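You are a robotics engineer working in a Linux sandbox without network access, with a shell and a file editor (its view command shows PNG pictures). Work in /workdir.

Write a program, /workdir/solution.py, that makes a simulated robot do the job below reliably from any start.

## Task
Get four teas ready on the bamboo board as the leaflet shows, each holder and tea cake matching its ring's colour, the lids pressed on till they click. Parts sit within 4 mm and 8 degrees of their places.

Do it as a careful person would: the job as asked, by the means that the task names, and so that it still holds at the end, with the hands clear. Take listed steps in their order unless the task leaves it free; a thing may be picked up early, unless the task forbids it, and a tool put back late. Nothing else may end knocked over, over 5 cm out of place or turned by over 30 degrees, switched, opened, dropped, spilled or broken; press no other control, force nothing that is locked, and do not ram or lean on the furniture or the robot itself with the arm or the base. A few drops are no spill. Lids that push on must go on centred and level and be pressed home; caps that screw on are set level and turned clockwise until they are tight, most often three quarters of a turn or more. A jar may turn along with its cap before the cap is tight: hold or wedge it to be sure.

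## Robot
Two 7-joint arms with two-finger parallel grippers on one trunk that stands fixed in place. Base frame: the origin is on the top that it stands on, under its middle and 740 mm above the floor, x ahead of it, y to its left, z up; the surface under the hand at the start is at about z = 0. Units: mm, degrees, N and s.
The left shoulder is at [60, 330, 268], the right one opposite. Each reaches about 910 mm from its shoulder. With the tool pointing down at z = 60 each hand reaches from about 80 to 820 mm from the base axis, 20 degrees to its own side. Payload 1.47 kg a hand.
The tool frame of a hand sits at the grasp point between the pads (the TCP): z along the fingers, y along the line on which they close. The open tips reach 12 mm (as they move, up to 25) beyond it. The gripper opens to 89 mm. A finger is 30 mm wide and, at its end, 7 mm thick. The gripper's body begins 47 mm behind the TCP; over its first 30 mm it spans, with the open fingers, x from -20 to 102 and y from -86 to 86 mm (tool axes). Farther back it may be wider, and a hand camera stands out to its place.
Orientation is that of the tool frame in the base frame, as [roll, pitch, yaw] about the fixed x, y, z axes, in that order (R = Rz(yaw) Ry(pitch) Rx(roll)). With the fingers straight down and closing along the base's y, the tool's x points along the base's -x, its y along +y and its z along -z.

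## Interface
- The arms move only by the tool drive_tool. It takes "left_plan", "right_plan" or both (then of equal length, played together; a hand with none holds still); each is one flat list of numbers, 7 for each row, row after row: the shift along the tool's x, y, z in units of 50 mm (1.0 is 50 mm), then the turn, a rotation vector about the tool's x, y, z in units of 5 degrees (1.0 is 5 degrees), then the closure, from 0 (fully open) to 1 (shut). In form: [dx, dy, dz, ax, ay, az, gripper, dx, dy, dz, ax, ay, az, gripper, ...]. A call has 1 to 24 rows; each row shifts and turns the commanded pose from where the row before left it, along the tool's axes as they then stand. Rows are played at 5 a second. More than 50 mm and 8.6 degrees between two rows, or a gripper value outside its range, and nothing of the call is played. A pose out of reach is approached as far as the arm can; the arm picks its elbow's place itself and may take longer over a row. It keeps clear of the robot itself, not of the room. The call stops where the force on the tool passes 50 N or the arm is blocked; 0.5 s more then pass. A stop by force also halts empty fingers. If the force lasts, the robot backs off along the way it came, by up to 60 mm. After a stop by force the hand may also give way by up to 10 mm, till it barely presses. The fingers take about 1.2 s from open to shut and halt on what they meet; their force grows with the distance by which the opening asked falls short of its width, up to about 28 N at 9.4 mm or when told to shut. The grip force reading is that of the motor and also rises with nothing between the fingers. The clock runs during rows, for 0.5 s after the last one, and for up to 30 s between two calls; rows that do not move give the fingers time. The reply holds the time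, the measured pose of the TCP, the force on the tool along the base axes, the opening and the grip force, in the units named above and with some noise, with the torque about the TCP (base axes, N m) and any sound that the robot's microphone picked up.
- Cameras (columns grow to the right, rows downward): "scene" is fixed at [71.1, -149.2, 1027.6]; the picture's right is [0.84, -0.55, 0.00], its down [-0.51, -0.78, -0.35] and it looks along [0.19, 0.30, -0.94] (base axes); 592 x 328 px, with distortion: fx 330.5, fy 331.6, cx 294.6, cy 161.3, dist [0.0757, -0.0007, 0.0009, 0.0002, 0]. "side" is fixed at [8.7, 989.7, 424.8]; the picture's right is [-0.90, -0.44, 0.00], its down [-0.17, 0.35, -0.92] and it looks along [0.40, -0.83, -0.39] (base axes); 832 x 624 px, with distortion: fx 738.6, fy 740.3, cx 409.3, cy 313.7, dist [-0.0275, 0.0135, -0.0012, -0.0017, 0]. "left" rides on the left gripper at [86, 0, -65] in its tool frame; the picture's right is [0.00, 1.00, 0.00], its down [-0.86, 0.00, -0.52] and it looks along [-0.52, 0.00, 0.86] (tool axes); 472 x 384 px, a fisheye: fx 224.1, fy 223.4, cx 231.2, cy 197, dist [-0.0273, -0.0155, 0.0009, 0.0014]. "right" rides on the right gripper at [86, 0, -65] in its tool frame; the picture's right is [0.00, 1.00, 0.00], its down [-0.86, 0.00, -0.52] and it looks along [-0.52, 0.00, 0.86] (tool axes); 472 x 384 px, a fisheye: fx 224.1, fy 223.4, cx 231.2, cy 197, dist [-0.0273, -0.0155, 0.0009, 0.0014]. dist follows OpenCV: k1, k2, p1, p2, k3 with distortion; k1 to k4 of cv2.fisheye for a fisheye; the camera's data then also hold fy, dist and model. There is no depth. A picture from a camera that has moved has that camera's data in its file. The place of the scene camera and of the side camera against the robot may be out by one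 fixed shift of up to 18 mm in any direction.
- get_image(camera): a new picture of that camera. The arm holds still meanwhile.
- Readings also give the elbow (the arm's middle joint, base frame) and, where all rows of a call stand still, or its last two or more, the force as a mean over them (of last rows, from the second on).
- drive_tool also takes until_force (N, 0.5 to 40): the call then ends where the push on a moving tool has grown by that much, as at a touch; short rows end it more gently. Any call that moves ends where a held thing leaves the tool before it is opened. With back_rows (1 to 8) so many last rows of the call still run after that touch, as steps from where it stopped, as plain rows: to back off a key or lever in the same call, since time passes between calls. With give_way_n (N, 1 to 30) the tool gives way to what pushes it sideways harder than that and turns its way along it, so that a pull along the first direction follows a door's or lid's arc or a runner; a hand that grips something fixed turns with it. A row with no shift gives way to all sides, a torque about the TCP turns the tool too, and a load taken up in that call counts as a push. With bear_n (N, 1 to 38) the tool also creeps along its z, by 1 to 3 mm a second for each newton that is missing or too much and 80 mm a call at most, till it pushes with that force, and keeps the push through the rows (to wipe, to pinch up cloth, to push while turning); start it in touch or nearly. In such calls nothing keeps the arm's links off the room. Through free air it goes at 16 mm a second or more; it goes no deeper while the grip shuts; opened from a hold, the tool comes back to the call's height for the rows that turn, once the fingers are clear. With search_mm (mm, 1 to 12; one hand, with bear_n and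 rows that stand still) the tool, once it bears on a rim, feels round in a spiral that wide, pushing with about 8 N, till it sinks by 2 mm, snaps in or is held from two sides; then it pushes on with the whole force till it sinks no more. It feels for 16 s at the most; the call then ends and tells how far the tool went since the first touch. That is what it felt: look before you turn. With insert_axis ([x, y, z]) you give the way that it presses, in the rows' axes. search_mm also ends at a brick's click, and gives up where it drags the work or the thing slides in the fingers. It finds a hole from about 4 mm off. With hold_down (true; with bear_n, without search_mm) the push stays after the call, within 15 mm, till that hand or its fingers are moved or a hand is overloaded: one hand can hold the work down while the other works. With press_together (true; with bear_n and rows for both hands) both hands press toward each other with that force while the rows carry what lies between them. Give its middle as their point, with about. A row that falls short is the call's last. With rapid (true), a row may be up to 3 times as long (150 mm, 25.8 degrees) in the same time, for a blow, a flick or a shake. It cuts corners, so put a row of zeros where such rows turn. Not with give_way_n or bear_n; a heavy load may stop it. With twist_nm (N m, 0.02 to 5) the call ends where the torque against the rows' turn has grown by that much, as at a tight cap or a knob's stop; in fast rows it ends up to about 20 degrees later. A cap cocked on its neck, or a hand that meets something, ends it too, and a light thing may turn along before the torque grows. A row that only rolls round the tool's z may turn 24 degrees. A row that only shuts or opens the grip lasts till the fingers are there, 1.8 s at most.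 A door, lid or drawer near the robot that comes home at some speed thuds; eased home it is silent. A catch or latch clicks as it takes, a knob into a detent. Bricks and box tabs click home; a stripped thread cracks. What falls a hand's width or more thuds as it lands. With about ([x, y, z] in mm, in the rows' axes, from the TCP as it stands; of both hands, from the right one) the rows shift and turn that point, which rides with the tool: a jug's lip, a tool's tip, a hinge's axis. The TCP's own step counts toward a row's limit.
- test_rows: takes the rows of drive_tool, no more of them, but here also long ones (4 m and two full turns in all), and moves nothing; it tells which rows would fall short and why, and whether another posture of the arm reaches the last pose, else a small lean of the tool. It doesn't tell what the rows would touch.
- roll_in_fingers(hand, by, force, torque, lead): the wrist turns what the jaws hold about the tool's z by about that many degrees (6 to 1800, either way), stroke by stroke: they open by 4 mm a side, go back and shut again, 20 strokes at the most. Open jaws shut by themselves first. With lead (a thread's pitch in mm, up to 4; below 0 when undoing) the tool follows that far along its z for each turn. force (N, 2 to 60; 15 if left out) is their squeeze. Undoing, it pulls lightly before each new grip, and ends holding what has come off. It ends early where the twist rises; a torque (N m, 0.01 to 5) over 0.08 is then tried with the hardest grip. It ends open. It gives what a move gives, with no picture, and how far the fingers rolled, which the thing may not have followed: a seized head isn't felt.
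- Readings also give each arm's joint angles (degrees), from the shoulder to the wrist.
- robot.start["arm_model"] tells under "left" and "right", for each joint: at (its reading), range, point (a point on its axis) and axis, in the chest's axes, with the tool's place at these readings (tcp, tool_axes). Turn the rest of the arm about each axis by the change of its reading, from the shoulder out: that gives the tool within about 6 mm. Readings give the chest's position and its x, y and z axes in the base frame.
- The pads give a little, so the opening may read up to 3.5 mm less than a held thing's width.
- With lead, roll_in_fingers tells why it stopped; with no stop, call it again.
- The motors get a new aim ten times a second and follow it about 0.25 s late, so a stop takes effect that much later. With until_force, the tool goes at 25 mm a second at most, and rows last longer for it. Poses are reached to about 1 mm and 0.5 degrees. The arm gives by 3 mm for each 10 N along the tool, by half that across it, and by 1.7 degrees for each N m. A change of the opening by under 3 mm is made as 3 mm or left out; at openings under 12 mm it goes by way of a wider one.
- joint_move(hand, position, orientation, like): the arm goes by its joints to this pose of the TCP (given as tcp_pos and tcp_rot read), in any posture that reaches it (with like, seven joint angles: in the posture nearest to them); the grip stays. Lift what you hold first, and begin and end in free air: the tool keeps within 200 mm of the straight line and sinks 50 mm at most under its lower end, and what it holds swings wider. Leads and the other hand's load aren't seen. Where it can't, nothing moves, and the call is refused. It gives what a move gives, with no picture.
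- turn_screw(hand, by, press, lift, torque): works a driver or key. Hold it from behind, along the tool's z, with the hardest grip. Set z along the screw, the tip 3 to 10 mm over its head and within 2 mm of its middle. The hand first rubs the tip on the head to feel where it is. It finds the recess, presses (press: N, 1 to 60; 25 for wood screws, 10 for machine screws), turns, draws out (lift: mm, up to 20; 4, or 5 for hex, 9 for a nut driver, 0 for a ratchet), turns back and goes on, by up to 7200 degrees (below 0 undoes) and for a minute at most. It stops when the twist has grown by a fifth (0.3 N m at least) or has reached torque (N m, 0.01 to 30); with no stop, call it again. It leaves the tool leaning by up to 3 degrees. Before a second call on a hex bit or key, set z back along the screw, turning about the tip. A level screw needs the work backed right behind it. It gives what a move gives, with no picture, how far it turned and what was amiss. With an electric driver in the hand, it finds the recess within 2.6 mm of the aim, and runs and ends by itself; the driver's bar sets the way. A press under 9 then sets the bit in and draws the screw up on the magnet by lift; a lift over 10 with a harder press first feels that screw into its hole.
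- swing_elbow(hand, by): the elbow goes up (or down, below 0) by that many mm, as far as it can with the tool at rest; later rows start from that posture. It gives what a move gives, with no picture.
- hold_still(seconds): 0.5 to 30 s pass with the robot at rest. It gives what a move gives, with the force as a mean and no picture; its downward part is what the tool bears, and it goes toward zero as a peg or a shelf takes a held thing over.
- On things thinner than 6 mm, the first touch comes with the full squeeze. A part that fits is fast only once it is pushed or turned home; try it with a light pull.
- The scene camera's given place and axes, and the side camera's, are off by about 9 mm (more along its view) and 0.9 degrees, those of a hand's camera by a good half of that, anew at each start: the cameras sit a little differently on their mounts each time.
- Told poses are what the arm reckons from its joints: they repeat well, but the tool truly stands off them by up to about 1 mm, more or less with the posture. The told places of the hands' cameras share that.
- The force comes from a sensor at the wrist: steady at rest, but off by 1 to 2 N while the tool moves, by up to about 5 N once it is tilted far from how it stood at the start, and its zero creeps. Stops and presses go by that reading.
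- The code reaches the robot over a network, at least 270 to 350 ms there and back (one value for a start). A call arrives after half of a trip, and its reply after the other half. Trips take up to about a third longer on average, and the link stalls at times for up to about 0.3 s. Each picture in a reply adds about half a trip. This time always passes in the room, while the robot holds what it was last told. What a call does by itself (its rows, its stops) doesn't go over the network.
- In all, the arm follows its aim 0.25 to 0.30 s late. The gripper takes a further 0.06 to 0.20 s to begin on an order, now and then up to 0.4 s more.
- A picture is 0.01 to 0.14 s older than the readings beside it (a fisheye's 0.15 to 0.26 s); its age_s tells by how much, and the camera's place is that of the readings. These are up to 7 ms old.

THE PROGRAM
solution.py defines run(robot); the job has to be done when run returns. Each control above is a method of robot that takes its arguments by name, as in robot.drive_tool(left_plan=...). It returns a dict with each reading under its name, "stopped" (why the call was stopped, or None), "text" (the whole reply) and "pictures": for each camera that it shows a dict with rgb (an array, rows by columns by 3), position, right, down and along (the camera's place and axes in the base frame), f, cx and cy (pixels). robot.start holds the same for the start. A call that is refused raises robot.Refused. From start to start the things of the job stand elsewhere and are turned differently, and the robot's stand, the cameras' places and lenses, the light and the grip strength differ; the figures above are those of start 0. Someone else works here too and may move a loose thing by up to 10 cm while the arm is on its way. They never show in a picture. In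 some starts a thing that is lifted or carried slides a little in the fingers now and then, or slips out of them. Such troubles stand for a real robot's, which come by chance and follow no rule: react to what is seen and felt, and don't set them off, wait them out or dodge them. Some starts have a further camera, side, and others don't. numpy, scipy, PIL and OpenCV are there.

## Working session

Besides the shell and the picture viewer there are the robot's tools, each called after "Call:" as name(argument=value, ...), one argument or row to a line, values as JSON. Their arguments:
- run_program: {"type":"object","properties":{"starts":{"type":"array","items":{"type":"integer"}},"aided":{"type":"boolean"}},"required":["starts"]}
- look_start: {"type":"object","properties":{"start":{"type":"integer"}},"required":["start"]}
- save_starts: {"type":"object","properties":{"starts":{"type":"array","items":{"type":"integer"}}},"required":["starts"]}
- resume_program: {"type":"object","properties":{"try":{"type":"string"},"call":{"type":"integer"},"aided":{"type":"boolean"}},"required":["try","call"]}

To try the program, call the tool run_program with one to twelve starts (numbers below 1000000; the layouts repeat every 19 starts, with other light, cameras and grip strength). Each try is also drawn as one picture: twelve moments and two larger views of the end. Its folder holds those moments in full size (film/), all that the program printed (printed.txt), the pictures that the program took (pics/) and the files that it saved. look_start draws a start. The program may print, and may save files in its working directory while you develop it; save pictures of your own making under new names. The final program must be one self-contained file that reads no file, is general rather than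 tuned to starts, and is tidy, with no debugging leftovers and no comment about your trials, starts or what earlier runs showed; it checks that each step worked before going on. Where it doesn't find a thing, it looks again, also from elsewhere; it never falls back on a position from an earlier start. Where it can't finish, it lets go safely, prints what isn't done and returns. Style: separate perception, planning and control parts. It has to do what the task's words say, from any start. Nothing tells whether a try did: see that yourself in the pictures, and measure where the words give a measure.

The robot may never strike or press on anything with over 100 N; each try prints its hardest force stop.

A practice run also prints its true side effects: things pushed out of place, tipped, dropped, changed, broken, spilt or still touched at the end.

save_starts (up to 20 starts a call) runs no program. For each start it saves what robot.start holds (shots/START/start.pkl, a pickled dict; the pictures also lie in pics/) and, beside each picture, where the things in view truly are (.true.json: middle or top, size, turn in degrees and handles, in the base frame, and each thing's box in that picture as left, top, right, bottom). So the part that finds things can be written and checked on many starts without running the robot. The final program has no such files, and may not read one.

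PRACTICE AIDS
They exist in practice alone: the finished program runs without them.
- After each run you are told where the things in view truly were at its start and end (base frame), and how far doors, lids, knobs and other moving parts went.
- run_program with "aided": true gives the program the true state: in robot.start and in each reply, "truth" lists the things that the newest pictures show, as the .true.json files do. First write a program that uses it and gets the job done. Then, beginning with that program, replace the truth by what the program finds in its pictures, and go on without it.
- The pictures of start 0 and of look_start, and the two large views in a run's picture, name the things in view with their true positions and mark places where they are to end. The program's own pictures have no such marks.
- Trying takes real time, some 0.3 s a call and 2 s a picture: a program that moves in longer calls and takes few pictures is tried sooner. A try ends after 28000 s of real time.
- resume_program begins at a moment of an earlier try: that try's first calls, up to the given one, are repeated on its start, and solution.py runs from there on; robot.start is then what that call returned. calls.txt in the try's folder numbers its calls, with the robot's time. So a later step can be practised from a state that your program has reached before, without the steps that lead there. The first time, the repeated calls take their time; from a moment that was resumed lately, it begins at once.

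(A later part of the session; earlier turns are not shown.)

Call:
run_program(
  starts=[200,201,202,203,204,205,206,207,208,209,210,211],
  aided=true,
)

```text
start 200: the program ran to its end; ended at 1090 s after 584 calls; force stops 0; side effects: none; picture: runs/033_start200/film.png
truly, at the start (base frame, mm): bamboo cup board middle [282.0, 48.0, 9.0], turned -89.0 degrees; blue cup holder middle [215.0, 404.0, 25.0], turned 57.0 degrees; white guest cup middle [449.0, 421.0, 41.0], turned -130.0 degrees; blue tea cake middle [373.0, -253.0, 14.0], turned 0.0 degrees; green cup holder middle [216.0, 288.0, 25.0], turned 28.0 degrees; white guest cup middle [448.0, 271.0, 41.0], turned -50.0 degrees; green tea cake middle [293.0, -253.0, 14.0], turned 0.0 degrees; yellow cup holder middle [224.0, -173.0, 25.0], turned 75.0 degrees; white guest cup middle [445.0, -179.0, 41.0], turned -130.0 degrees; yellow tea cake middle [296.0, 347.0, 14.0], turned 0.0 degrees; red cup holder middle [223.0, -332.0, 25.0], turned -75.0 degrees; white guest cup middle [444.0, -329.0, 41.0], turned -50.0 degrees; red tea cake middle [376.0, 347.0, 14.0], turned 0.0 degrees; white cup lid middle [337.0, 435.0, 13.0], turned 0.0 degrees; white cup lid middle [336.0, 259.0, 13.0], turned 0.0 degrees; white cup lid middle [333.0, -165.0, 13.0], turned 0.0 degrees
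truly, at the end (base frame, mm): bamboo cup board middle [282.0, 48.0, 9.0], turned -89.0 degrees; blue cup holder middle [231.0, -22.0, 29.0], turned -88.0 degrees; white guest cup middle [227.0, 103.0, 49.0], turned 161.0 degrees; blue tea cake middle [230.0, -9.0, 28.0], turned 51.0 degrees; green cup holder middle [332.0, 93.0, 29.0], turned -86.0 degrees; white guest cup middle [333.0, 104.0, 49.0], turned -83.0 degrees; green tea cake middle [334.0, 104.0, 28.0], turned 29.0 degrees; yellow cup holder middle [335.0, -20.0, 29.0], turned -89.0 degrees; white guest cup middle [335.0, -7.0, 49.0], turned -113.0 degrees; yellow tea cake middle [335.0, -7.0, 28.0], turned -49.0 degrees; red cup holder middle [227.0, 90.0, 29.0], turned -89.0 degrees; white guest cup middle [230.0, -9.0, 49.0], turned 20.0 degrees; red tea cake middle [226.0, 104.0, 28.0], turned -49.0 degrees; white cup lid middle [227.0, 103.0, 91.0], turned -70.0 degrees; white cup lid middle [333.0, 104.0, 91.0], turned -120.0 degrees; white cup lid middle [335.0, -7.0, 91.0], turned 100.0 degrees
All four teas are ready.
VERDICT holder 1.9/3 0.9/0 2.5/0 1.2/1 | cup 0.9 0.1 2.0 1.0 | cake 1.3 0.1 3.2 1.0 | lid 0.9 0.1 2.0 --

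start 201: the program ran to its end; ended at 1179 s after 631 calls; force stops 0; side effects: none; picture: runs/033_start201/film.png
truly, at the start (base frame, mm): bamboo cup board middle [295.0, 90.0, 9.0], turned -90.0 degrees; blue cup holder middle [212.0, 483.0, 25.0], turned 0.0 degrees; white guest cup middle [438.0, 471.0, 41.0], turned -130.0 degrees; blue tea cake middle [372.0, -205.0, 14.0], turned 0.0 degrees; green cup holder middle [192.0, 293.0, 25.0], turned -137.0 degrees; white guest cup middle [439.0, 321.0, 41.0], turned -50.0 degrees; green tea cake middle [292.0, -206.0, 14.0], turned 1.0 degrees; yellow cup holder middle [222.0, -127.0, 25.0], turned 75.0 degrees; white guest cup middle [443.0, -129.0, 41.0], turned -130.0 degrees; yellow tea cake middle [287.0, 394.0, 14.0], turned 0.0 degrees; red cup holder middle [224.0, -286.0, 25.0], turned -75.0 degrees; white guest cup middle [444.0, -279.0, 41.0], turned -50.0 degrees; red tea cake middle [367.0, 395.0, 14.0], turned 0.0 degrees; white cup lid middle [326.0, 483.0, 13.0], turned 0.0 degrees; white cup lid middle [327.0, 307.0, 13.0], turned 0.0 degrees; white cup lid middle [331.0, -117.0, 13.0], turned 0.0 degrees
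truly, at the end (base frame, mm): bamboo cup board middle [295.0, 90.0, 9.0], turned -90.0 degrees; blue cup holder middle [242.0, 22.0, 29.0], turned -91.0 degrees; white guest cup middle [243.0, 147.0, 49.0], turned 161.0 degrees; blue tea cake middle [244.0, 34.0, 28.0], turned 31.0 degrees; green cup holder middle [347.0, 135.0, 29.0], turned -90.0 degrees; white guest cup middle [348.0, 146.0, 49.0], turned -79.0 degrees; green tea cake middle [348.0, 147.0, 28.0], turned 42.0 degrees; yellow cup holder middle [346.0, 22.0, 29.0], turned -91.0 degrees; white guest cup middle [348.0, 34.0, 49.0], turned -103.0 degrees; yellow tea cake middle [347.0, 34.0, 28.0], turned -77.0 degrees; red cup holder middle [242.0, 135.0, 29.0], turned -89.0 degrees; white guest cup middle [243.0, 34.0, 49.0], turned 9.0 degrees; red tea cake middle [242.0, 147.0, 28.0], turned -74.0 degrees; white cup lid middle [243.0, 147.0, 91.0], turned -99.0 degrees; white cup lid middle [348.0, 146.0, 91.0], turned -130.0 degrees; white cup lid middle [348.0, 34.0, 91.0], turned 90.0 degrees
Setback: the green holder is not where it was.
All four teas are ready.
VERDICT holder 1.0/0 0.8/-1 1.6/1 0.8/-1 | cup 1.0 1.0 1.0 0.0 | cake 1.4 0.0 1.4 1.0 | lid 1.0 1.0 1.0 --

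start 202: the program ran to its end; ended at 1680 s after 822 calls; force stops 0; side effects: none; picture: runs/033_start202/film.png
truly, at the start (base frame, mm): bamboo cup board middle [295.0, 40.0, 9.0], turned -90.0 degrees; blue cup holder middle [198.0, 380.0, 25.0], turned 78.0 degrees; white guest cup middle [443.0, 425.0, 41.0], turned -129.0 degrees; blue tea cake middle [378.0, -251.0, 14.0], turned 1.0 degrees; green cup holder middle [77.0, 131.0, 21.0], turned -83.0 degrees; white guest cup middle [445.0, 275.0, 41.0], turned -49.0 degrees; green tea cake middle [298.0, -252.0, 14.0], turned 1.0 degrees; yellow cup holder middle [229.0, -173.0, 25.0], turned 76.0 degrees; white guest cup middle [450.0, -175.0, 41.0], turned -129.0 degrees; yellow tea cake middle [292.0, 348.0, 14.0], turned 1.0 degrees; red cup holder middle [230.0, -332.0, 25.0], turned -74.0 degrees; white guest cup middle [451.0, -325.0, 41.0], turned -49.0 degrees; red tea cake middle [372.0, 349.0, 14.0], turned 1.0 degrees; white cup lid middle [331.0, 437.0, 13.0], turned 1.0 degrees; white cup lid middle [333.0, 261.0, 13.0], turned 1.0 degrees; white cup lid middle [338.0, -163.0, 13.0], turned 1.0 degrees
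truly, at the end (base frame, mm): bamboo cup board middle [295.0, 40.0, 9.0], turned -90.0 degrees; blue cup holder middle [242.0, -29.0, 29.0], turned -88.0 degrees; white guest cup middle [242.0, 95.0, 49.0], turned 163.0 degrees; blue tea cake middle [242.0, -18.0, 28.0], turned 52.0 degrees; green cup holder middle [346.0, 85.0, 29.0], turned -90.0 degrees; white guest cup middle [347.0, 96.0, 49.0], turned -79.0 degrees; green tea cake middle [347.0, 94.0, 28.0], turned 39.0 degrees; yellow cup holder middle [346.0, -30.0, 29.0], turned -91.0 degrees; white guest cup middle [347.0, -16.0, 49.0], turned -113.0 degrees; yellow tea cake middle [346.0, -17.0, 28.0], turned -49.0 degrees; red cup holder middle [242.0, 84.0, 29.0], turned -91.0 degrees; white guest cup middle [243.0, -17.0, 49.0], turned -27.0 degrees; red tea cake middle [241.0, 95.0, 28.0], turned -53.0 degrees; white cup lid middle [242.0, 95.0, 91.0], turned -70.0 degrees; white cup lid middle [347.0, 96.0, 91.0], turned -120.0 degrees; white cup lid middle [347.0, -16.0, 91.0], turned 101.0 degrees
All four teas are ready.
VERDICT holder 1.4/0 2.2/-1 0.8/-1 1.7/2 | cup 0.0 0.0 1.4 1.0 | cake 2.0 1.4 2.2 2.2 | lid 0.0 0.0 1.4 --

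start 203: the program ran to its end; ended at 1244 s after 646 calls; force stops 0; side effects: none; picture: runs/033_start203/film.png
truly, at the start (base frame, mm): bamboo cup board middle [280.0, 37.0, 9.0], turned -92.0 degrees; blue cup holder middle [191.0, 417.0, 25.0], turned 8.0 degrees; white guest cup middle [433.0, 419.0, 41.0], turned -129.0 degrees; blue tea cake middle [374.0, -257.0, 14.0], turned 1.0 degrees; green cup holder middle [215.0, 273.0, 25.0], turned -101.0 degrees; white guest cup middle [436.0, 269.0, 41.0], turned -49.0 degrees; green tea cake middle [294.0, -259.0, 14.0], turned 1.0 degrees; yellow cup holder middle [224.0, -181.0, 25.0], turned 76.0 degrees; white guest cup middle [445.0, -181.0, 41.0], turned -129.0 degrees; yellow tea cake middle [282.0, 341.0, 14.0], turned 1.0 degrees; red cup holder middle [227.0, -340.0, 25.0], turned -74.0 degrees; white guest cup middle [448.0, -331.0, 41.0], turned -49.0 degrees; red tea cake middle [362.0, 343.0, 14.0], turned 1.0 degrees; white cup lid middle [320.0, 430.0, 13.0], turned 1.0 degrees; white cup lid middle [324.0, 254.0, 13.0], turned 1.0 degrees; white cup lid middle [332.0, -170.0, 13.0], turned 1.0 degrees
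truly, at the end (base frame, mm): bamboo cup board middle [280.0, 37.0, 9.0], turned -92.0 degrees; blue cup holder middle [225.0, -31.0, 29.0], turned -92.0 degrees; white guest cup middle [230.0, 94.0, 49.0], turned 162.0 degrees; blue tea cake middle [225.0, -18.0, 28.0], turned 55.0 degrees; green cup holder middle [331.0, 80.0, 29.0], turned -94.0 degrees; white guest cup middle [334.0, 92.0, 49.0], turned -88.0 degrees; green tea cake middle [335.0, 92.0, 28.0], turned 36.0 degrees; yellow cup holder middle [329.0, -32.0, 29.0], turned -92.0 degrees; white guest cup middle [331.0, -20.0, 49.0], turned -111.0 degrees; yellow tea cake middle [330.0, -20.0, 28.0], turned -51.0 degrees; red cup holder middle [230.0, 82.0, 29.0], turned -91.0 degrees; white guest cup middle [225.0, -18.0, 49.0], turned 21.0 degrees; red tea cake middle [229.0, 95.0, 28.0], turned -54.0 degrees; white cup lid middle [230.0, 94.0, 91.0], turned -69.0 degrees; white cup lid middle [334.0, 92.0, 91.0], turned -109.0 degrees; white cup lid middle [331.0, -20.0, 91.0], turned 101.0 degrees
Setback: the green holder is not where it was.
All four teas are ready.
VERDICT holder 2.2/-2 1.0/0 0.8/1 2.0/0 | cup 0.9 1.3 0.8 1.4 | cake 1.4 0.8 1.0 1.4 | lid 0.9 1.3 0.8 --

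start 204: the program ran to its end; ended at 1044 s after 549 calls; force stops 0; side effects: none; picture: runs/033_start204/film.png
truly, at the start (base frame, mm): bamboo cup board middle [295.0, 40.0, 9.0], turned -90.0 degrees; blue cup holder middle [231.0, 412.0, 25.0], turned 75.0 degrees; white guest cup middle [452.0, 407.0, 41.0], turned -130.0 degrees; blue tea cake middle [378.0, -268.0, 14.0], turned 0.0 degrees; green cup holder middle [236.0, 220.0, 25.0], turned -5.0 degrees; white guest cup middle [451.0, 257.0, 41.0], turned -50.0 degrees; green tea cake middle [298.0, -268.0, 14.0], turned 0.0 degrees; yellow cup holder middle [230.0, -188.0, 25.0], turned 75.0 degrees; white guest cup middle [451.0, -193.0, 41.0], turned -130.0 degrees; yellow tea cake middle [299.0, 332.0, 14.0], turned 0.0 degrees; red cup holder middle [229.0, -347.0, 25.0], turned -75.0 degrees; white guest cup middle [450.0, -343.0, 41.0], turned -50.0 degrees; red tea cake middle [379.0, 332.0, 14.0], turned 0.0 degrees; white cup lid middle [340.0, 420.0, 13.0], turned 0.0 degrees; white cup lid middle [339.0, 244.0, 13.0], turned 0.0 degrees; white cup lid middle [339.0, -180.0, 13.0], turned 0.0 degrees
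truly, at the end (base frame, mm): bamboo cup board middle [295.0, 40.0, 9.0], turned -90.0 degrees; blue cup holder middle [243.0, -30.0, 29.0], turned -89.0 degrees; white guest cup middle [243.0, 96.0, 49.0], turned 163.0 degrees; blue tea cake middle [242.0, -18.0, 28.0], turned 52.0 degrees; green cup holder middle [347.0, 84.0, 29.0], turned -91.0 degrees; white guest cup middle [348.0, 96.0, 49.0], turned -81.0 degrees; green tea cake middle [348.0, 95.0, 28.0], turned 52.0 degrees; yellow cup holder middle [347.0, -29.0, 29.0], turned -92.0 degrees; white guest cup middle [347.0, -16.0, 49.0], turned -100.0 degrees; yellow tea cake middle [347.0, -15.0, 28.0], turned -50.0 degrees; red cup holder middle [243.0, 84.0, 29.0], turned -90.0 degrees; white guest cup middle [242.0, -16.0, 49.0], turned 7.0 degrees; red tea cake middle [243.0, 97.0, 28.0], turned -51.0 degrees; white cup lid middle [243.0, 96.0, 91.0], turned -70.0 degrees; white cup lid middle [348.0, 96.0, 91.0], turned -110.0 degrees; white cup lid middle [347.0, -16.0, 91.0], turned 100.0 degrees
All four teas are ready.
VERDICT holder 0.2/-1 1.1/-2 0.0/0 2.0/1 | cup 1.0 0.0 0.0 1.0 | cake 1.4 1.0 1.0 2.2 | lid 1.0 0.0 0.0 --

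start 205: the program ran to its end; ended at 1110 s after 589 calls; force stops 0; side effects: none; picture: runs/033_start205/film.png
truly, at the start (base frame, mm): bamboo cup board middle [295.0, 40.0, 9.0], turned -90.0 degrees; blue cup holder middle [229.0, 290.0, 25.0], turned -1.0 degrees; white guest cup middle [452.0, 415.0, 41.0], turned -130.0 degrees; blue tea cake middle [380.0, -260.0, 14.0], turned 0.0 degrees; green cup holder middle [124.0, 159.0, 21.0], turned 170.0 degrees; white guest cup middle [452.0, 265.0, 41.0], turned -50.0 degrees; green tea cake middle [300.0, -260.0, 14.0], turned 0.0 degrees; yellow cup holder middle [231.0, -180.0, 25.0], turned 75.0 degrees; white guest cup middle [452.0, -185.0, 41.0], turned -130.0 degrees; yellow tea cake middle [300.0, 340.0, 14.0], turned 0.0 degrees; red cup holder middle [231.0, -340.0, 25.0], turned -75.0 degrees; white guest cup middle [452.0, -335.0, 41.0], turned -50.0 degrees; red tea cake middle [380.0, 340.0, 14.0], turned 0.0 degrees; white cup lid middle [340.0, 428.0, 13.0], turned 0.0 degrees; white cup lid middle [340.0, 252.0, 13.0], turned 0.0 degrees; white cup lid middle [340.0, -172.0, 13.0], turned 0.0 degrees
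truly, at the end (base frame, mm): bamboo cup board middle [295.0, 40.0, 9.0], turned -90.0 degrees; blue cup holder middle [243.0, -30.0, 29.0], turned -89.0 degrees; white guest cup middle [243.0, 96.0, 49.0], turned 162.0 degrees; blue tea cake middle [243.0, -17.0, 28.0], turned 52.0 degrees; green cup holder middle [347.0, 85.0, 29.0], turned -91.0 degrees; white guest cup middle [347.0, 96.0, 49.0], turned -80.0 degrees; green tea cake middle [347.0, 95.0, 28.0], turned 32.0 degrees; yellow cup holder middle [347.0, -28.0, 29.0], turned -90.0 degrees; white guest cup middle [347.0, -16.0, 49.0], turned -99.0 degrees; yellow tea cake middle [347.0, -16.0, 28.0], turned -48.0 degrees; red cup holder middle [243.0, 84.0, 29.0], turned -90.0 degrees; white guest cup middle [243.0, -17.0, 49.0], turned 11.0 degrees; red tea cake middle [243.0, 95.0, 28.0], turned -48.0 degrees; white cup lid middle [243.0, 96.0, 91.0], turned -70.0 degrees; white cup lid middle [347.0, 96.0, 91.0], turned -110.0 degrees; white cup lid middle [347.0, -16.0, 91.0], turned 100.0 degrees
Setback: the white cup is not where it was.
All four teas are ready.
VERDICT holder 1.0/-1 0.0/0 0.0/0 2.0/1 | cup 0.0 0.0 0.0 1.0 | cake 1.0 0.0 1.0 1.0 | lid 0.0 0.0 0.0 --

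start 206: the program ran to its end; ended at 1071 s after 563 calls; force stops 0; side effects: none; picture: runs/033_start206/film.png
truly, at the start (base frame, mm): bamboo cup board middle [265.0, 35.0, 9.0], turned -89.0 degrees; blue cup holder middle [203.0, 364.0, 25.0], turned 10.0 degrees; white guest cup middle [435.0, 413.0, 41.0], turned -129.0 degrees; blue tea cake middle [375.0, -263.0, 14.0], turned 1.0 degrees; green cup holder middle [195.0, 246.0, 25.0], turned 148.0 degrees; white guest cup middle [438.0, 263.0, 41.0], turned -49.0 degrees; green tea cake middle [295.0, -264.0, 14.0], turned 1.0 degrees; yellow cup holder middle [225.0, -186.0, 25.0], turned 76.0 degrees; white guest cup middle [446.0, -187.0, 41.0], turned -129.0 degrees; yellow tea cake middle [285.0, 336.0, 14.0], turned 1.0 degrees; red cup holder middle [227.0, -345.0, 25.0], turned -74.0 degrees; white guest cup middle [448.0, -337.0, 41.0], turned -49.0 degrees; red tea cake middle [365.0, 337.0, 14.0], turned 1.0 degrees; white cup lid middle [323.0, 424.0, 13.0], turned 1.0 degrees; white cup lid middle [326.0, 248.0, 13.0], turned 1.0 degrees; white cup lid middle [333.0, -176.0, 13.0], turned 1.0 degrees
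truly, at the end (base frame, mm): bamboo cup board middle [265.0, 35.0, 9.0], turned -89.0 degrees; blue cup holder middle [213.0, -34.0, 29.0], turned -90.0 degrees; white guest cup middle [213.0, 90.0, 49.0], turned 161.0 degrees; blue tea cake middle [212.0, -23.0, 28.0], turned 54.0 degrees; green cup holder middle [317.0, 80.0, 29.0], turned -88.0 degrees; white guest cup middle [318.0, 91.0, 49.0], turned -89.0 degrees; green tea cake middle [317.0, 91.0, 28.0], turned 35.0 degrees; yellow cup holder middle [318.0, -34.0, 29.0], turned -91.0 degrees; white guest cup middle [318.0, -22.0, 49.0], turned -101.0 degrees; yellow tea cake middle [317.0, -22.0, 28.0], turned -56.0 degrees; red cup holder middle [213.0, 79.0, 29.0], turned -89.0 degrees; white guest cup middle [213.0, -22.0, 49.0], turned 21.0 degrees; red tea cake middle [212.0, 91.0, 28.0], turned -62.0 degrees; white cup lid middle [213.0, 90.0, 91.0], turned -69.0 degrees; white cup lid middle [318.0, 91.0, 91.0], turned -109.0 degrees; white cup lid middle [318.0, -22.0, 91.0], turned 101.0 degrees
All four teas are ready.
VERDICT holder 0.6/1 1.9/-2 1.2/0 1.0/-1 | cup 2.2 1.9 1.0 1.0 | cake 1.3 2.1 0.9 2.3 | lid 2.2 1.9 1.0 --

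start 207: the program ran to its end; ended at 1186 s after 611 calls; force stops 0; side effects: none; picture: runs/033_start207/film.png
truly, at the start (base frame, mm): bamboo cup board middle [270.0, -18.0, 9.0], turned -92.0 degrees; blue cup holder middle [195.0, 339.0, 25.0], turned 93.0 degrees; white guest cup middle [452.0, 365.0, 41.0], turned -130.0 degrees; blue tea cake middle [380.0, -310.0, 14.0], turned 0.0 degrees; green cup holder middle [195.0, 208.0, 25.0], turned 142.0 degrees; white guest cup middle [452.0, 215.0, 41.0], turned -50.0 degrees; green tea cake middle [300.0, -310.0, 14.0], turned 0.0 degrees; yellow cup holder middle [231.0, -230.0, 25.0], turned 75.0 degrees; white guest cup middle [452.0, -235.0, 41.0], turned -130.0 degrees; yellow tea cake middle [300.0, 290.0, 14.0], turned 0.0 degrees; red cup holder middle [231.0, -390.0, 25.0], turned -75.0 degrees; white guest cup middle [452.0, -385.0, 41.0], turned -50.0 degrees; red tea cake middle [380.0, 290.0, 14.0], turned 0.0 degrees; white cup lid middle [340.0, 378.0, 13.0], turned 0.0 degrees; white cup lid middle [340.0, 202.0, 13.0], turned 0.0 degrees; white cup lid middle [340.0, -222.0, 13.0], turned 0.0 degrees
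truly, at the end (base frame, mm): bamboo cup board middle [270.0, -18.0, 9.0], turned -92.0 degrees; blue cup holder middle [216.0, -84.0, 29.0], turned -93.0 degrees; white guest cup middle [219.0, 41.0, 49.0], turned 166.0 degrees; blue tea cake middle [217.0, -74.0, 28.0], turned 59.0 degrees; green cup holder middle [323.0, 26.0, 29.0], turned -91.0 degrees; white guest cup middle [325.0, 37.0, 49.0], turned -80.0 degrees; green tea cake middle [325.0, 36.0, 28.0], turned 50.0 degrees; yellow cup holder middle [319.0, -89.0, 29.0], turned -93.0 degrees; white guest cup middle [320.0, -75.0, 49.0], turned -102.0 degrees; yellow tea cake middle [319.0, -75.0, 28.0], turned -60.0 degrees; red cup holder middle [218.0, 27.0, 29.0], turned -91.0 degrees; white guest cup middle [218.0, -73.0, 49.0], turned 10.0 degrees; red tea cake middle [218.0, 41.0, 28.0], turned -52.0 degrees; white cup lid middle [219.0, 41.0, 91.0], turned -59.0 degrees; white cup lid middle [325.0, 37.0, 91.0], turned -110.0 degrees; white cup lid middle [320.0, -75.0, 91.0], turned 110.0 degrees
All four teas are ready.
VERDICT holder 2.0/1 1.3/-1 1.9/1 0.6/-1 | cup 1.4 0.8 1.6 2.1 | cake 1.1 1.3 2.3 2.1 | lid 1.4 0.8 1.6 --

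start 208: the program ran to its end; ended at 1385 s after 742 calls; force stops 0; side effects: none; picture: runs/033_start208/film.png
truly, at the start (base frame, mm): bamboo cup board middle [291.0, 140.0, 9.0], turned -92.0 degrees; blue cup holder middle [226.0, 553.0, 25.0], turned 145.0 degrees; white guest cup middle [452.0, 515.0, 41.0], turned -130.0 degrees; blue tea cake middle [380.0, -160.0, 14.0], turned 0.0 degrees; green cup holder middle [191.0, 374.0, 25.0], turned -138.0 degrees; white guest cup middle [452.0, 365.0, 41.0], turned -50.0 degrees; green tea cake middle [300.0, -160.0, 14.0], turned 0.0 degrees; yellow cup holder middle [231.0, -80.0, 25.0], turned 75.0 degrees; white guest cup middle [452.0, -85.0, 41.0], turned -130.0 degrees; yellow tea cake middle [300.0, 440.0, 14.0], turned 0.0 degrees; red cup holder middle [231.0, -240.0, 25.0], turned -75.0 degrees; white guest cup middle [452.0, -235.0, 41.0], turned -50.0 degrees; red tea cake middle [380.0, 440.0, 14.0], turned 0.0 degrees; white cup lid middle [340.0, 528.0, 13.0], turned 0.0 degrees; white cup lid middle [340.0, 352.0, 13.0], turned 0.0 degrees; white cup lid middle [340.0, -72.0, 13.0], turned 0.0 degrees
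truly, at the end (base frame, mm): bamboo cup board middle [291.0, 141.0, 9.0], turned -92.0 degrees; blue cup holder middle [236.0, 73.0, 29.0], turned -91.0 degrees; white guest cup middle [242.0, 200.0, 49.0], turned 170.0 degrees; blue tea cake middle [236.0, 86.0, 28.0], turned 50.0 degrees; green cup holder middle [344.0, 183.0, 29.0], turned -95.0 degrees; white guest cup middle [345.0, 194.0, 49.0], turned -79.0 degrees; green tea cake middle [346.0, 193.0, 28.0], turned 19.0 degrees; yellow cup holder middle [339.0, 70.0, 29.0], turned -89.0 degrees; white guest cup middle [341.0, 82.0, 49.0], turned -141.0 degrees; yellow tea cake middle [340.0, 82.0, 28.0], turned -70.0 degrees; red cup holder middle [239.0, 187.0, 29.0], turned -93.0 degrees; white guest cup middle [237.0, 86.0, 49.0], turned -6.0 degrees; red tea cake middle [241.0, 199.0, 28.0], turned -122.0 degrees; white cup lid middle [242.0, 200.0, 91.0], turned -130.0 degrees; white cup lid middle [345.0, 194.0, 91.0], turned -120.0 degrees; white cup lid middle [341.0, 82.0, 91.0], turned 90.0 degrees
Setback: the yellow holder is not where it was.
Setback: the yellow holder is not where it was.
Setback: the yellow holder is not where it was.
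Setback: the red holder is not where it was.
Setback: the white cup does not go in.
All four teas are ready.
VERDICT holder 0.2/-3 2.5/3 1.4/-1 2.0/1 | cup 1.2 1.2 1.6 0.9 | cake 2.4 1.6 0.2 1.4 | lid 1.2 1.2 1.6 --

start 209: the program ran to its end; ended at 1177 s after 620 calls; force stops 0; side effects: none; picture: runs/033_start209/film.png
truly, at the start (base frame, mm): bamboo cup board middle [259.0, 141.0, 9.0], turned -89.0 degrees; blue cup holder middle [143.0, 529.0, 21.0], turned 36.0 degrees; white guest cup middle [452.0, 515.0, 41.0], turned -130.0 degrees; blue tea cake middle [380.0, -160.0, 14.0], turned 0.0 degrees; green cup holder middle [187.0, 348.0, 25.0], turned -149.0 degrees; white guest cup middle [452.0, 365.0, 41.0], turned -50.0 degrees; green tea cake middle [300.0, -160.0, 14.0], turned 0.0 degrees; yellow cup holder middle [231.0, -80.0, 25.0], turned 75.0 degrees; white guest cup middle [452.0, -85.0, 41.0], turned -130.0 degrees; yellow tea cake middle [300.0, 440.0, 14.0], turned 0.0 degrees; red cup holder middle [231.0, -240.0, 25.0], turned -75.0 degrees; white guest cup middle [452.0, -235.0, 41.0], turned -50.0 degrees; red tea cake middle [380.0, 440.0, 14.0], turned 0.0 degrees; white cup lid middle [340.0, 528.0, 13.0], turned 0.0 degrees; white cup lid middle [340.0, 352.0, 13.0], turned 0.0 degrees; white cup lid middle [340.0, -72.0, 13.0], turned 0.0 degrees
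truly, at the end (base frame, mm): bamboo cup board middle [259.0, 141.0, 9.0], turned -89.0 degrees; blue cup holder middle [207.0, 71.0, 29.0], turned -90.0 degrees; white guest cup middle [206.0, 196.0, 49.0], turned -169.0 degrees; blue tea cake middle [206.0, 85.0, 28.0], turned 51.0 degrees; green cup holder middle [311.0, 187.0, 29.0], turned -87.0 degrees; white guest cup middle [310.0, 198.0, 49.0], turned -82.0 degrees; green tea cake middle [310.0, 199.0, 28.0], turned 19.0 degrees; yellow cup holder middle [311.0, 74.0, 29.0], turned -90.0 degrees; white guest cup middle [310.0, 85.0, 49.0], turned -110.0 degrees; yellow tea cake middle [310.0, 84.0, 28.0], turned -71.0 degrees; red cup holder middle [206.0, 185.0, 29.0], turned -88.0 degrees; white guest cup middle [206.0, 84.0, 49.0], turned -4.0 degrees; red tea cake middle [206.0, 196.0, 28.0], turned -3.0 degrees; white cup lid middle [206.0, 196.0, 91.0], turned -10.0 degrees; white cup lid middle [310.0, 198.0, 91.0], turned -120.0 degrees; white cup lid middle [310.0, 85.0, 91.0], turned 90.0 degrees
All four teas are ready.
VERDICT holder 1.1/2 1.0/-1 1.0/1 1.5/-1 | cup 0.1 2.2 0.1 2.0 | cake 1.1 2.7 0.1 2.2 | lid 0.1 2.2 0.1 --

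start 210: the program ran to its end; ended at 1134 s after 602 calls; force stops 0; side effects: none; picture: runs/033_start210/film.png
truly, at the start (base frame, mm): bamboo cup board middle [272.0, 39.0, 9.0], turned -94.0 degrees; blue cup holder middle [196.0, 397.0, 25.0], turned 121.0 degrees; white guest cup middle [452.0, 415.0, 41.0], turned -130.0 degrees; blue tea cake middle [380.0, -260.0, 14.0], turned 0.0 degrees; green cup holder middle [231.0, 260.0, 25.0], turned -75.0 degrees; white guest cup middle [452.0, 265.0, 41.0], turned -50.0 degrees; green tea cake middle [300.0, -260.0, 14.0], turned 0.0 degrees; yellow cup holder middle [231.0, -180.0, 25.0], turned 75.0 degrees; white guest cup middle [452.0, -185.0, 41.0], turned -130.0 degrees; yellow tea cake middle [300.0, 340.0, 14.0], turned 0.0 degrees; red cup holder middle [231.0, -340.0, 25.0], turned -75.0 degrees; white guest cup middle [452.0, -335.0, 41.0], turned -50.0 degrees; red tea cake middle [380.0, 340.0, 14.0], turned 0.0 degrees; white cup lid middle [340.0, 428.0, 13.0], turned 0.0 degrees; white cup lid middle [340.0, 252.0, 13.0], turned 0.0 degrees; white cup lid middle [340.0, -172.0, 13.0], turned 0.0 degrees
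truly, at the end (base frame, mm): bamboo cup board middle [272.0, 39.0, 9.0], turned -94.0 degrees; blue cup holder middle [214.0, -25.0, 29.0], turned -96.0 degrees; white guest cup middle [223.0, 100.0, 49.0], turned 162.0 degrees; blue tea cake middle [214.0, -11.0, 28.0], turned 57.0 degrees; green cup holder middle [327.0, 79.0, 29.0], turned -96.0 degrees; white guest cup middle [327.0, 90.0, 49.0], turned -90.0 degrees; green tea cake middle [327.0, 90.0, 28.0], turned 32.0 degrees; yellow cup holder middle [318.0, -33.0, 29.0], turned -96.0 degrees; white guest cup middle [320.0, -20.0, 49.0], turned -100.0 degrees; yellow tea cake middle [319.0, -20.0, 28.0], turned -50.0 degrees; red cup holder middle [224.0, 89.0, 29.0], turned -94.0 degrees; white guest cup middle [215.0, -12.0, 49.0], turned 20.0 degrees; red tea cake middle [223.0, 101.0, 28.0], turned -50.0 degrees; white cup lid middle [223.0, 100.0, 91.0], turned -70.0 degrees; white cup lid middle [327.0, 90.0, 91.0], turned -110.0 degrees; white cup lid middle [320.0, -20.0, 91.0], turned 101.0 degrees
Setback: the blue cake is not where it was.
All four teas are ready.
VERDICT holder 0.6/-2 0.9/-2 2.6/0 1.0/-2 | cup 1.5 0.5 1.8 1.7 | cake 1.5 1.1 2.7 3.2 | lid 1.5 0.5 1.8 --

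start 211: the program ran to its end; ended at 1256 s after 689 calls; force stops 0; side effects: none; picture: runs/033_start211/film.png
truly, at the start (base frame, mm): bamboo cup board middle [295.0, 40.0, 9.0], turned -90.0 degrees; blue cup holder middle [107.0, 144.0, 21.0], turned 136.0 degrees; white guest cup middle [452.0, 415.0, 41.0], turned -130.0 degrees; blue tea cake middle [380.0, -260.0, 14.0], turned 0.0 degrees; green cup holder middle [224.0, 365.0, 25.0], turned 97.0 degrees; white guest cup middle [452.0, 265.0, 41.0], turned -50.0 degrees; green tea cake middle [300.0, -260.0, 14.0], turned 0.0 degrees; yellow cup holder middle [231.0, -180.0, 25.0], turned 75.0 degrees; white guest cup middle [452.0, -185.0, 41.0], turned -130.0 degrees; yellow tea cake middle [300.0, 340.0, 14.0], turned 0.0 degrees; red cup holder middle [231.0, -340.0, 25.0], turned -75.0 degrees; white guest cup middle [452.0, -335.0, 41.0], turned -50.0 degrees; red tea cake middle [380.0, 340.0, 14.0], turned 0.0 degrees; white cup lid middle [340.0, 428.0, 13.0], turned 0.0 degrees; white cup lid middle [340.0, 252.0, 13.0], turned 0.0 degrees; white cup lid middle [340.0, -172.0, 13.0], turned 0.0 degrees
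truly, at the end (base frame, mm): bamboo cup board middle [295.0, 40.0, 9.0], turned -90.0 degrees; blue cup holder middle [242.0, -27.0, 29.0], turned -91.0 degrees; white guest cup middle [242.0, 97.0, 49.0], turned 161.0 degrees; blue tea cake middle [242.0, -16.0, 28.0], turned 50.0 degrees; green cup holder middle [346.0, 85.0, 29.0], turned -89.0 degrees; white guest cup middle [346.0, 96.0, 49.0], turned -84.0 degrees; green tea cake middle [346.0, 96.0, 28.0], turned 31.0 degrees; yellow cup holder middle [346.0, -28.0, 29.0], turned -90.0 degrees; white guest cup middle [346.0, -15.0, 49.0], turned -101.0 degrees; yellow tea cake middle [345.0, -15.0, 28.0], turned -51.0 degrees; red cup holder middle [242.0, 85.0, 29.0], turned -90.0 degrees; white guest cup middle [243.0, -15.0, 49.0], turned 32.0 degrees; red tea cake middle [242.0, 97.0, 28.0], turned -48.0 degrees; white cup lid middle [242.0, 97.0, 91.0], turned -70.0 degrees; white cup lid middle [346.0, 96.0, 91.0], turned -140.0 degrees; white cup lid middle [346.0, -15.0, 91.0], turned 100.0 degrees
Setback: the green holder is not where it was.
Setback: the white lid is not where it was.
All four teas are ready.
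VERDICT holder 1.6/1 1.0/0 1.4/0 1.3/-1 | cup 1.0 1.4 1.4 1.0 | cake 1.0 2.2 1.4 1.0 | lid 1.0 1.4 1.4 --
```

```bash
cd /workdir; grep -n -E "SETBACK in (descend|set_down)" runs/033_start208/log.txt; n=$(grep -n "SETBACK in descend" runs/033_start208/log.txt | head -1 | cut -d: -f1); grep -v "drive" runs/033_start208/log.txt | grep -E "plan |close|SETBACK in (descend|set_down)|MOVED|SLID|pic .* 4[0-9]\.[0-9]\]" | cut -c1-175 | head -44
```

```text
173:   SETBACK in descend the yellow holder is not where it was
187:   SETBACK in descend the yellow holder is not where it was
204:   SETBACK in descend the yellow holder is not where it was
263:   SETBACK in descend the red holder is not where it was
336:   SETBACK in set_down the white cup does not go in
    plan left green holder [200.  381.7   4. ] turn -137 tilt 0.0 match 0.85 err [ 0.  -0.3 -0. ] tilt 0 dturn 0.6 green turn 10 lean 20 -> 55
    close green holder [199.5 381.7   4. ] turn -138 tilt 0.0 match 0.90 err [-0.4 -0.3 -0. ] tilt 0 dturn 0.4
    close green holder [199.2 381.8   4. ] turn -139 tilt 0.0 match 0.89 err [-0.7 -0.2 -0. ] tilt 0 dturn -1.0
    plan left blue holder [236.1 545.4   4. ] turn 144 tilt 0.0 match 0.93 err [ 0.3 -0.7 -0. ] tilt 0 dturn -0.6 blue turn 120 lean 0 -> -117
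    close blue holder [236.2 545.6   4. ] turn 145 tilt 0.0 match 0.94 err [ 0.4 -0.5 -0. ] tilt 0 dturn -0.4
      pic 22 [237.2, 545.4, 47.7] [ 0.7  1.  -0.3]
    close blue holder [236.2 545.5   4. ] turn 145 tilt 0.0 match 0.71 err [ 0.4 -0.6 -0. ] tilt 0 dturn -0.5
    plan right yellow holder [228.4 -92.3   4. ] turn 75 tilt 0.0 match 0.97 err [ 0.5 -0.7 -0. ] tilt 0 dturn -0.1 yellow turn -70 lean 0 -> 123
    close yellow holder [228.1 -91.9   4. ] turn 75 tilt 0.0 match 0.89 err [ 0.2 -0.3 -0. ] tilt 0 dturn -0.2
      pic 29 [227.5, -91.7, 48.8] [-0.2  0.5 -0.1]
    close yellow holder [228.1 -91.8   4. ] turn 74 tilt 0.0 match 0.82 err [ 0.2 -0.2 -0. ] tilt 0 dturn -0.6
      SLID yellow cup holder [ 2.2  1.6 -5.9] tilt 7 at [340.0, 73.0, 132.0] t 249.2
      SLID yellow cup holder [-1.2 -1.3  3. ] tilt 12 at [340.0, 72.0, 31.0] t 268.1
    plan left yellow holder [342.9  79.8   8. ] turn -92 tilt 0.0 match 0.51 err [ 2.3 -4.2 -2. ] tilt 12 dturn 0.6 yellow turn -70 lean 0 -> -70
    close yellow holder [341.   78.7   8. ] turn -92 tilt 0.0 match 0.41 err [ 0.4 -5.2 -2. ] tilt 12 dturn 0.6
    close None
   SETBACK in descend the yellow holder is not where it was
    plan left yellow holder [341.5  85.2   8. ] turn -95 tilt 0.0 match 0.58 err [ 0.8  1.2 -2. ] tilt 12 dturn -1.6 yellow turn -100 lean 0 -> -98
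    close None
   SETBACK in descend the yellow holder is not where it was
    plan left yellow holder [343.1  84.2   8. ] turn -98 tilt 0.0 match 0.57 err [ 2.5  0.2 -2. ] tilt 12 dturn -5.2 yellow turn -130 lean 0 -> -124
    close None
   SETBACK in descend the yellow holder is not where it was
    plan left yellow holder [340.2  80.5   8. ] turn -98 tilt 0.0 match 0.58 err [-0.4 -3.5 -2. ] tilt 12 dturn -5.2 yellow turn 50 lean 0 -> 56
    close yellow holder [339.6  80.6   8. ] turn -98 tilt 0.0 match 0.39 err [-1.  -3.4 -2. ] tilt 12 dturn -5.2
    close yellow holder [339.9  80.5   8. ] turn -98 tilt 0.0 match 0.45 err [-0.7 -3.4 -2. ] tilt 12 dturn -5.2
      SLID yellow cup holder [-0.6  0.2  0. ] tilt 9 at [344.0, 73.0, 128.0] t 412.0
      SLID yellow cup holder [-1.  -1.6  1.1] tilt 12 at [341.0, 72.0, 31.0] t 427.8
    plan right red holder [ 228.8 -228.3    4. ] turn -77 tilt 0.0 match 0.95 err [ 0.9  0.1 -0. ] tilt 0 dturn -1.7 red turn 80 lean 0 -> 64
      MOVED red cup holder [ 232. -157.   25.] tilt 0 by 83
    close None
   SETBACK in descend the red holder is not where it was
    plan right red holder [ 230.  -145.4    4. ] turn -78 tilt 0.0 match 0.96 err [ 0.9 -0.  -0. ] tilt 0 dturn -1.9 red turn 80 lean 0 -> 65
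    close red holder [ 229.9 -145.6    4. ] turn -76 tilt 0.0 match 0.90 err [ 0.8 -0.2 -0. ] tilt 0 dturn -0.3
      pic 59 [230.0, -146.2, 48.1] [-0.2  0.2 -0.2]
    close red holder [ 229.8 -145.9    4. ] turn -76 tilt 0.0 match 0.82 err [ 0.7 -0.6 -0. ] tilt 0 dturn -0.3
    plan right white cup [452.5 -85.6   4. ] turn 0 tilt 0.0 match 0.97 err [ 0.5 -0.6 -0.1] tilt 0 yellow turn 40 lean 0 -> 60
    close white cup [452.4 -85.5   4. ] turn 0 tilt 0.0 match 0.92 err [ 0.4 -0.5 -0.1] tilt 0
    close white cup [452.2 -86.1   4. ] turn 0 tilt 0.0 match 0.81 err [ 0.2 -1.1 -0.1] tilt 0
   SETBACK in set_down the white cup does not go in
    plan left white cup [338.8  83.4  12. ] turn 20 tilt 0.0 match 0.99 err [-0.2 -0.6 -0.1] tilt 0 yellow turn -10 lean 0 -> -40
    close white cup [338.4  83.9  12. ] turn 20 tilt 0.0 match 0.94 err [-0.6 -0.1 -0.1] tilt 0
    close white cup [338.2  83.7  12. ] turn 20 tilt 0.0 match 0.82 err [-0.8 -0.3 -0.1] tilt 0
    plan left white cup [451.6 364.2   4. ] turn 0 tilt 0.0 match 0.81 err [-0.4 -0.8 -0.1] tilt 0 green turn 10 lean -0 -> -20
```

```bash
cd /workdir; grep -E "^(take|carry|set_down|correct|recover)|stand_else|examined|centre_c|survey|righting|^  *plan " runs/033_start202/log.txt | cut -c1-130 | grep -v -E "^(carry|set_down|correct)" | head -60; grep -c "test " runs/033_start202/log.txt
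```

```text
  survey t=35.4
  survey t=46.3
  survey t=79.6
  survey t=90.5
  survey t=97.6
  survey t=106.7
  survey t=114.3
  survey t=126.3
  survey t=134.4
  survey t=152.5
  survey t=163.6
  survey t=172.2
  survey t=180.7
  survey t=191.1
  survey t=198.2
  survey t=216.9
  survey t=228.5
  survey t=237.8
  survey t=246.1
  survey t=257.4
    plan right red holder [ 226.9 -320.4    4. ] turn -74 tilt 0.0 match 0.85 err [0.2 0.1 0. ] tilt 0 dturn -0.0 red turn 140 lea
take t=277.6
    examined yellow holder [ 225.3 -184.5    4. ] turn 75 tilt 0.0 match 0.97 -> None None
  survey t=348.1
    examined white cup [260.5 -99.9  18. ] turn 0 tilt 0.0 match 0.66 -> None None
    examined yellow holder [ 218.1 -254.2    4. ] turn 76 tilt 0.0 match 0.57 err [-1.  -0.5  0. ] tilt 0 dturn 0.3 -> yellow hold
    plan right yellow holder [ 218.5 -253.5    4. ] turn 76 tilt 0.0 match 0.87 err [-0.6  0.1 -0. ] tilt 0 dturn 0.1 yellow turn 
take t=430.6
    plan left green holder [ 76.7 141.1   4. ] turn -84 tilt 0.0 match 0.74 err [ 1.2 -1.8  4. ] tilt 0 dturn -1.0 green turn -60 
take t=505.1
    plan left blue holder [195.3 367.6   4. ] turn 77 tilt 0.0 match 0.83 err [-0.2 -0.7 -0. ] tilt 0 dturn -0.8 blue turn 50 lean
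take t=564.3
    examined red holder [246.6 182.   18. ] turn 0 tilt 0.0 match 0.58 -> None None
    plan left white cup [444.2 275.3   4. ] turn 0 tilt 0.0 match 0.95 err [-0.8  0.3 -0.1] tilt 0 green turn -10 lean -0 -> -40
take t=652.7
    examined green cake [301.1  90.9  18. ] turn 0 tilt 0.0 match 0.77 -> None None
    plan left white cup [442.6 424.9   4. ] turn 0 tilt 0.0 match 0.84 err [-0.4 -0.1 -0.1] tilt 0 red turn 10 lean 0 -> -60
take t=735.0
    plan right white cup [ 449.1 -175.8    4. ] turn 0 tilt 0.0 match 0.89 err [-0.9 -0.8 -0.1] tilt 0 yellow turn 30 lean 0 -> 50
take t=796.8
    plan right white cup [ 450.2 -324.7    4. ] turn 0 tilt 0.0 match 0.80 err [-0.8  0.3 -0.1] tilt 0 blue turn 0 lean 0 -> 50
take t=845.5
    plan right white cup [240.8 -18.1  12. ] turn 50 tilt 0.0 match 0.89 err [ 0.8 -0.1 -0.1] tilt 0 blue turn 90 lean 0 -> 60
take t=896.9
    examined green cake [353.1  53.5  18. ] turn 0 tilt 0.0 match 0.58 -> None None
    plan left red cake [372.  349.2   4. ] turn 0 tilt 0.0 match 1.00 err [-0.   0.2 -0.2] tilt 0 red turn 0 lean 0 -> -50
take t=984.1
  centre_cake red t=1028.6
    plan left yellow cake [291.8 347.1   4. ] turn 0 tilt 0.0 match 0.97 err [-0.2 -0.9 -0.2] tilt 0 yellow turn 0 lean 0 -> -50
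take t=1058.3
  centre_cake yellow t=1104.5
  centre_cake yellow t=1128.5
  centre_cake yellow t=1152.4
    plan right blue cake [ 378.5 -250.7    4. ] turn 0 tilt 0.0 match 1.00 err [ 0.5  0.3 -0.2] tilt 0 blue turn 10 lean 0 -> 60
take t=1188.8
    plan right green cake [ 298.  -251.4    4. ] turn 0 tilt 0.0 match 1.00 err [-0.   0.6 -0.2] tilt 0 green turn 20 lean 0 -> 60
take t=1244.9
  centre_cake green t=1292.3
    plan right white lid [ 337.7 -163.6    4. ] turn 0 tilt 0.0 match 1.00 err [-0.3 -0.6  0.2] tilt 0 yellow turn 30 lean 0 -> 13
take t=1321.8
3
```

```bash
cd /workdir; n=$(grep -n "SLID yellow cup holder" runs/033_start208/log.txt | head -1 | cut -d: -f1); sed -n "$((n-9)),$((n+27))p" runs/033_start208/log.txt | cut -c1-185
```

```text
      pic 29 [227.5, -91.7, 48.8] [-0.2  0.5 -0.1]
    close yellow holder [228.1 -91.8   4. ] turn 74 tilt 0.0 match 0.82 err [ 0.2 -0.2 -0. ] tilt 0 dturn -0.6
      drive right 3  [227.7, -91.7, 49.3] F [-0.2, -0.3, 1.9] gap 59.2 12.1 t 236.8  
      drive right 5  [227.5, -92.1, 62.9] F [0.2, -0.2, -0.4] gap 59.2 11.7 t 238.7  
      drive right 7  [227.1, -91.7, 150.5] F [0.3, -0.3, -0.3] gap 59.2 11.9 t 241.2  
      pic 30 [227.1, -91.7, 150.5] [-0.2  0.2 -0.1]
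    hold [ 0.3 -0.  44.8] yellow holder [227.3 -92.1 105.7] turn 76 tilt 0.1 match 0.76 err [ 0.4 -0.4  0.7] tilt 0 dturn 0.9
carry t=241.2
      drive right 24  [340.0, 81.7, 150.0] F [0.2, -0.3, -0.2] gap 58.3 10.7 t 249.2  
      SLID yellow cup holder [ 2.2  1.6 -5.9] tilt 7 at [340.0, 73.0, 132.0] t 249.2
      drive right 3  [339.9, 81.5, 150.3] F [0.4, -0.2, -0.1] gap 58.3 10.7 t 250.7  
      pic 31 [339.9, 81.5, 150.3] [-0.5 -0.2 -0.4]
    hold [-0.1  2.1 39.4] yellow holder [341.6  82.4 110.9] turn -93 tilt 0.6 match 0.52 err [ 1.  -1.5 -0.1] tilt 7 dturn -0.6
    board True [292.4 140.8  18. ] -92.4
      drive right 4  [340.0, 81.5, 150.1] F [0.1, -0.3, 0.0] gap 58.3 11.3 t 253.3  
      drive right 17 {'until_force': 4} [338.6, 81.5, 65.1] F [0.4, -0.1, -0.3] gap 58.3 11.2 t 257.5  
      drive right 3  [338.7, 81.7, 65.5] F [0.4, -0.1, -0.1] gap 58.3 10.6 t 259.0  
      drive right 4  [339.4, 81.5, 65.2] F [0.3, -0.2, -0.1] gap 58.3 11.8 t 260.6  
      drive right 4  [340.6, 81.5, 65.3] F [0.3, -0.1, -0.1] gap 58.3 11.3 t 262.3  
      pic 32 [340.6, 81.5, 65.3] [-0.2  0.   0.1]
    hold [-0.1  2.1 39.4] yellow holder [342.   82.8  25.9] turn -92 tilt 0.3 match 0.46 err [ 1.6 -1.3 -0.1] tilt 8 dturn -0.5
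set_down t=262.3
      drive right 5 {'until_force': 4} [340.8, 82.2, 52.1] F [0.0, -1.0, 1.6] gap 58.3 11.3 t 264.9  
      drive right 7 {'until_force': 3} [340.6, 82.2, 52.1] F [0.1, -0.6, 0.8] gap 58.3 10.9 t 266.3 stopped in row 3 (right hand): the force on the tool changed by as much as was asked;
      drive right 3  [340.6, 82.2, 52.1] F [0.3, -0.3, -0.1] gap 78.0 0.0 t 268.1  
      SLID yellow cup holder [-1.2 -1.3  3. ] tilt 12 at [340.0, 72.0, 31.0] t 268.1
  seen_in_place holder yellow t=270.2
      pic 33 [341.8, 82.2, 150.3] [-0.   0.1 -0.2]
    board True [291.9 140.6  18. ] -92.4
    refit False yellow holder [341.5  82.5   8. ] turn -92 tilt 0.0 match 0.00 err [ 0.9 -1.5 -2. ] tilt 12 dturn 0.6
      pic 34 [342.2, 82.1, 150.2] [-0.2  0.3 -0.2]
    board True [292.  140.7  18. ] -92.4
    refit True yellow holder [342.9  79.8   8. ] turn -92 tilt 0.0 match 0.51 err [ 2.3 -4.2 -2. ] tilt 12 dturn 0.6
    placed yellow holder [342.9  79.8   8. ] turn -92 tilt 0.0 match 0.51 err [ 2.3 -4.2 -2. ] tilt 12 dturn 0.6 off ring [ 1.2 -2.8]
correct holder yellow t=276.8
      drive left 1  [344.1, 79.6, 147.7] F [0.2, 0.6, -0.5] gap 77.7 0.1 t 295.3  
      pic 35 [344.1, 79.6, 147.7] [ 0.6  1.  -0.4]
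```

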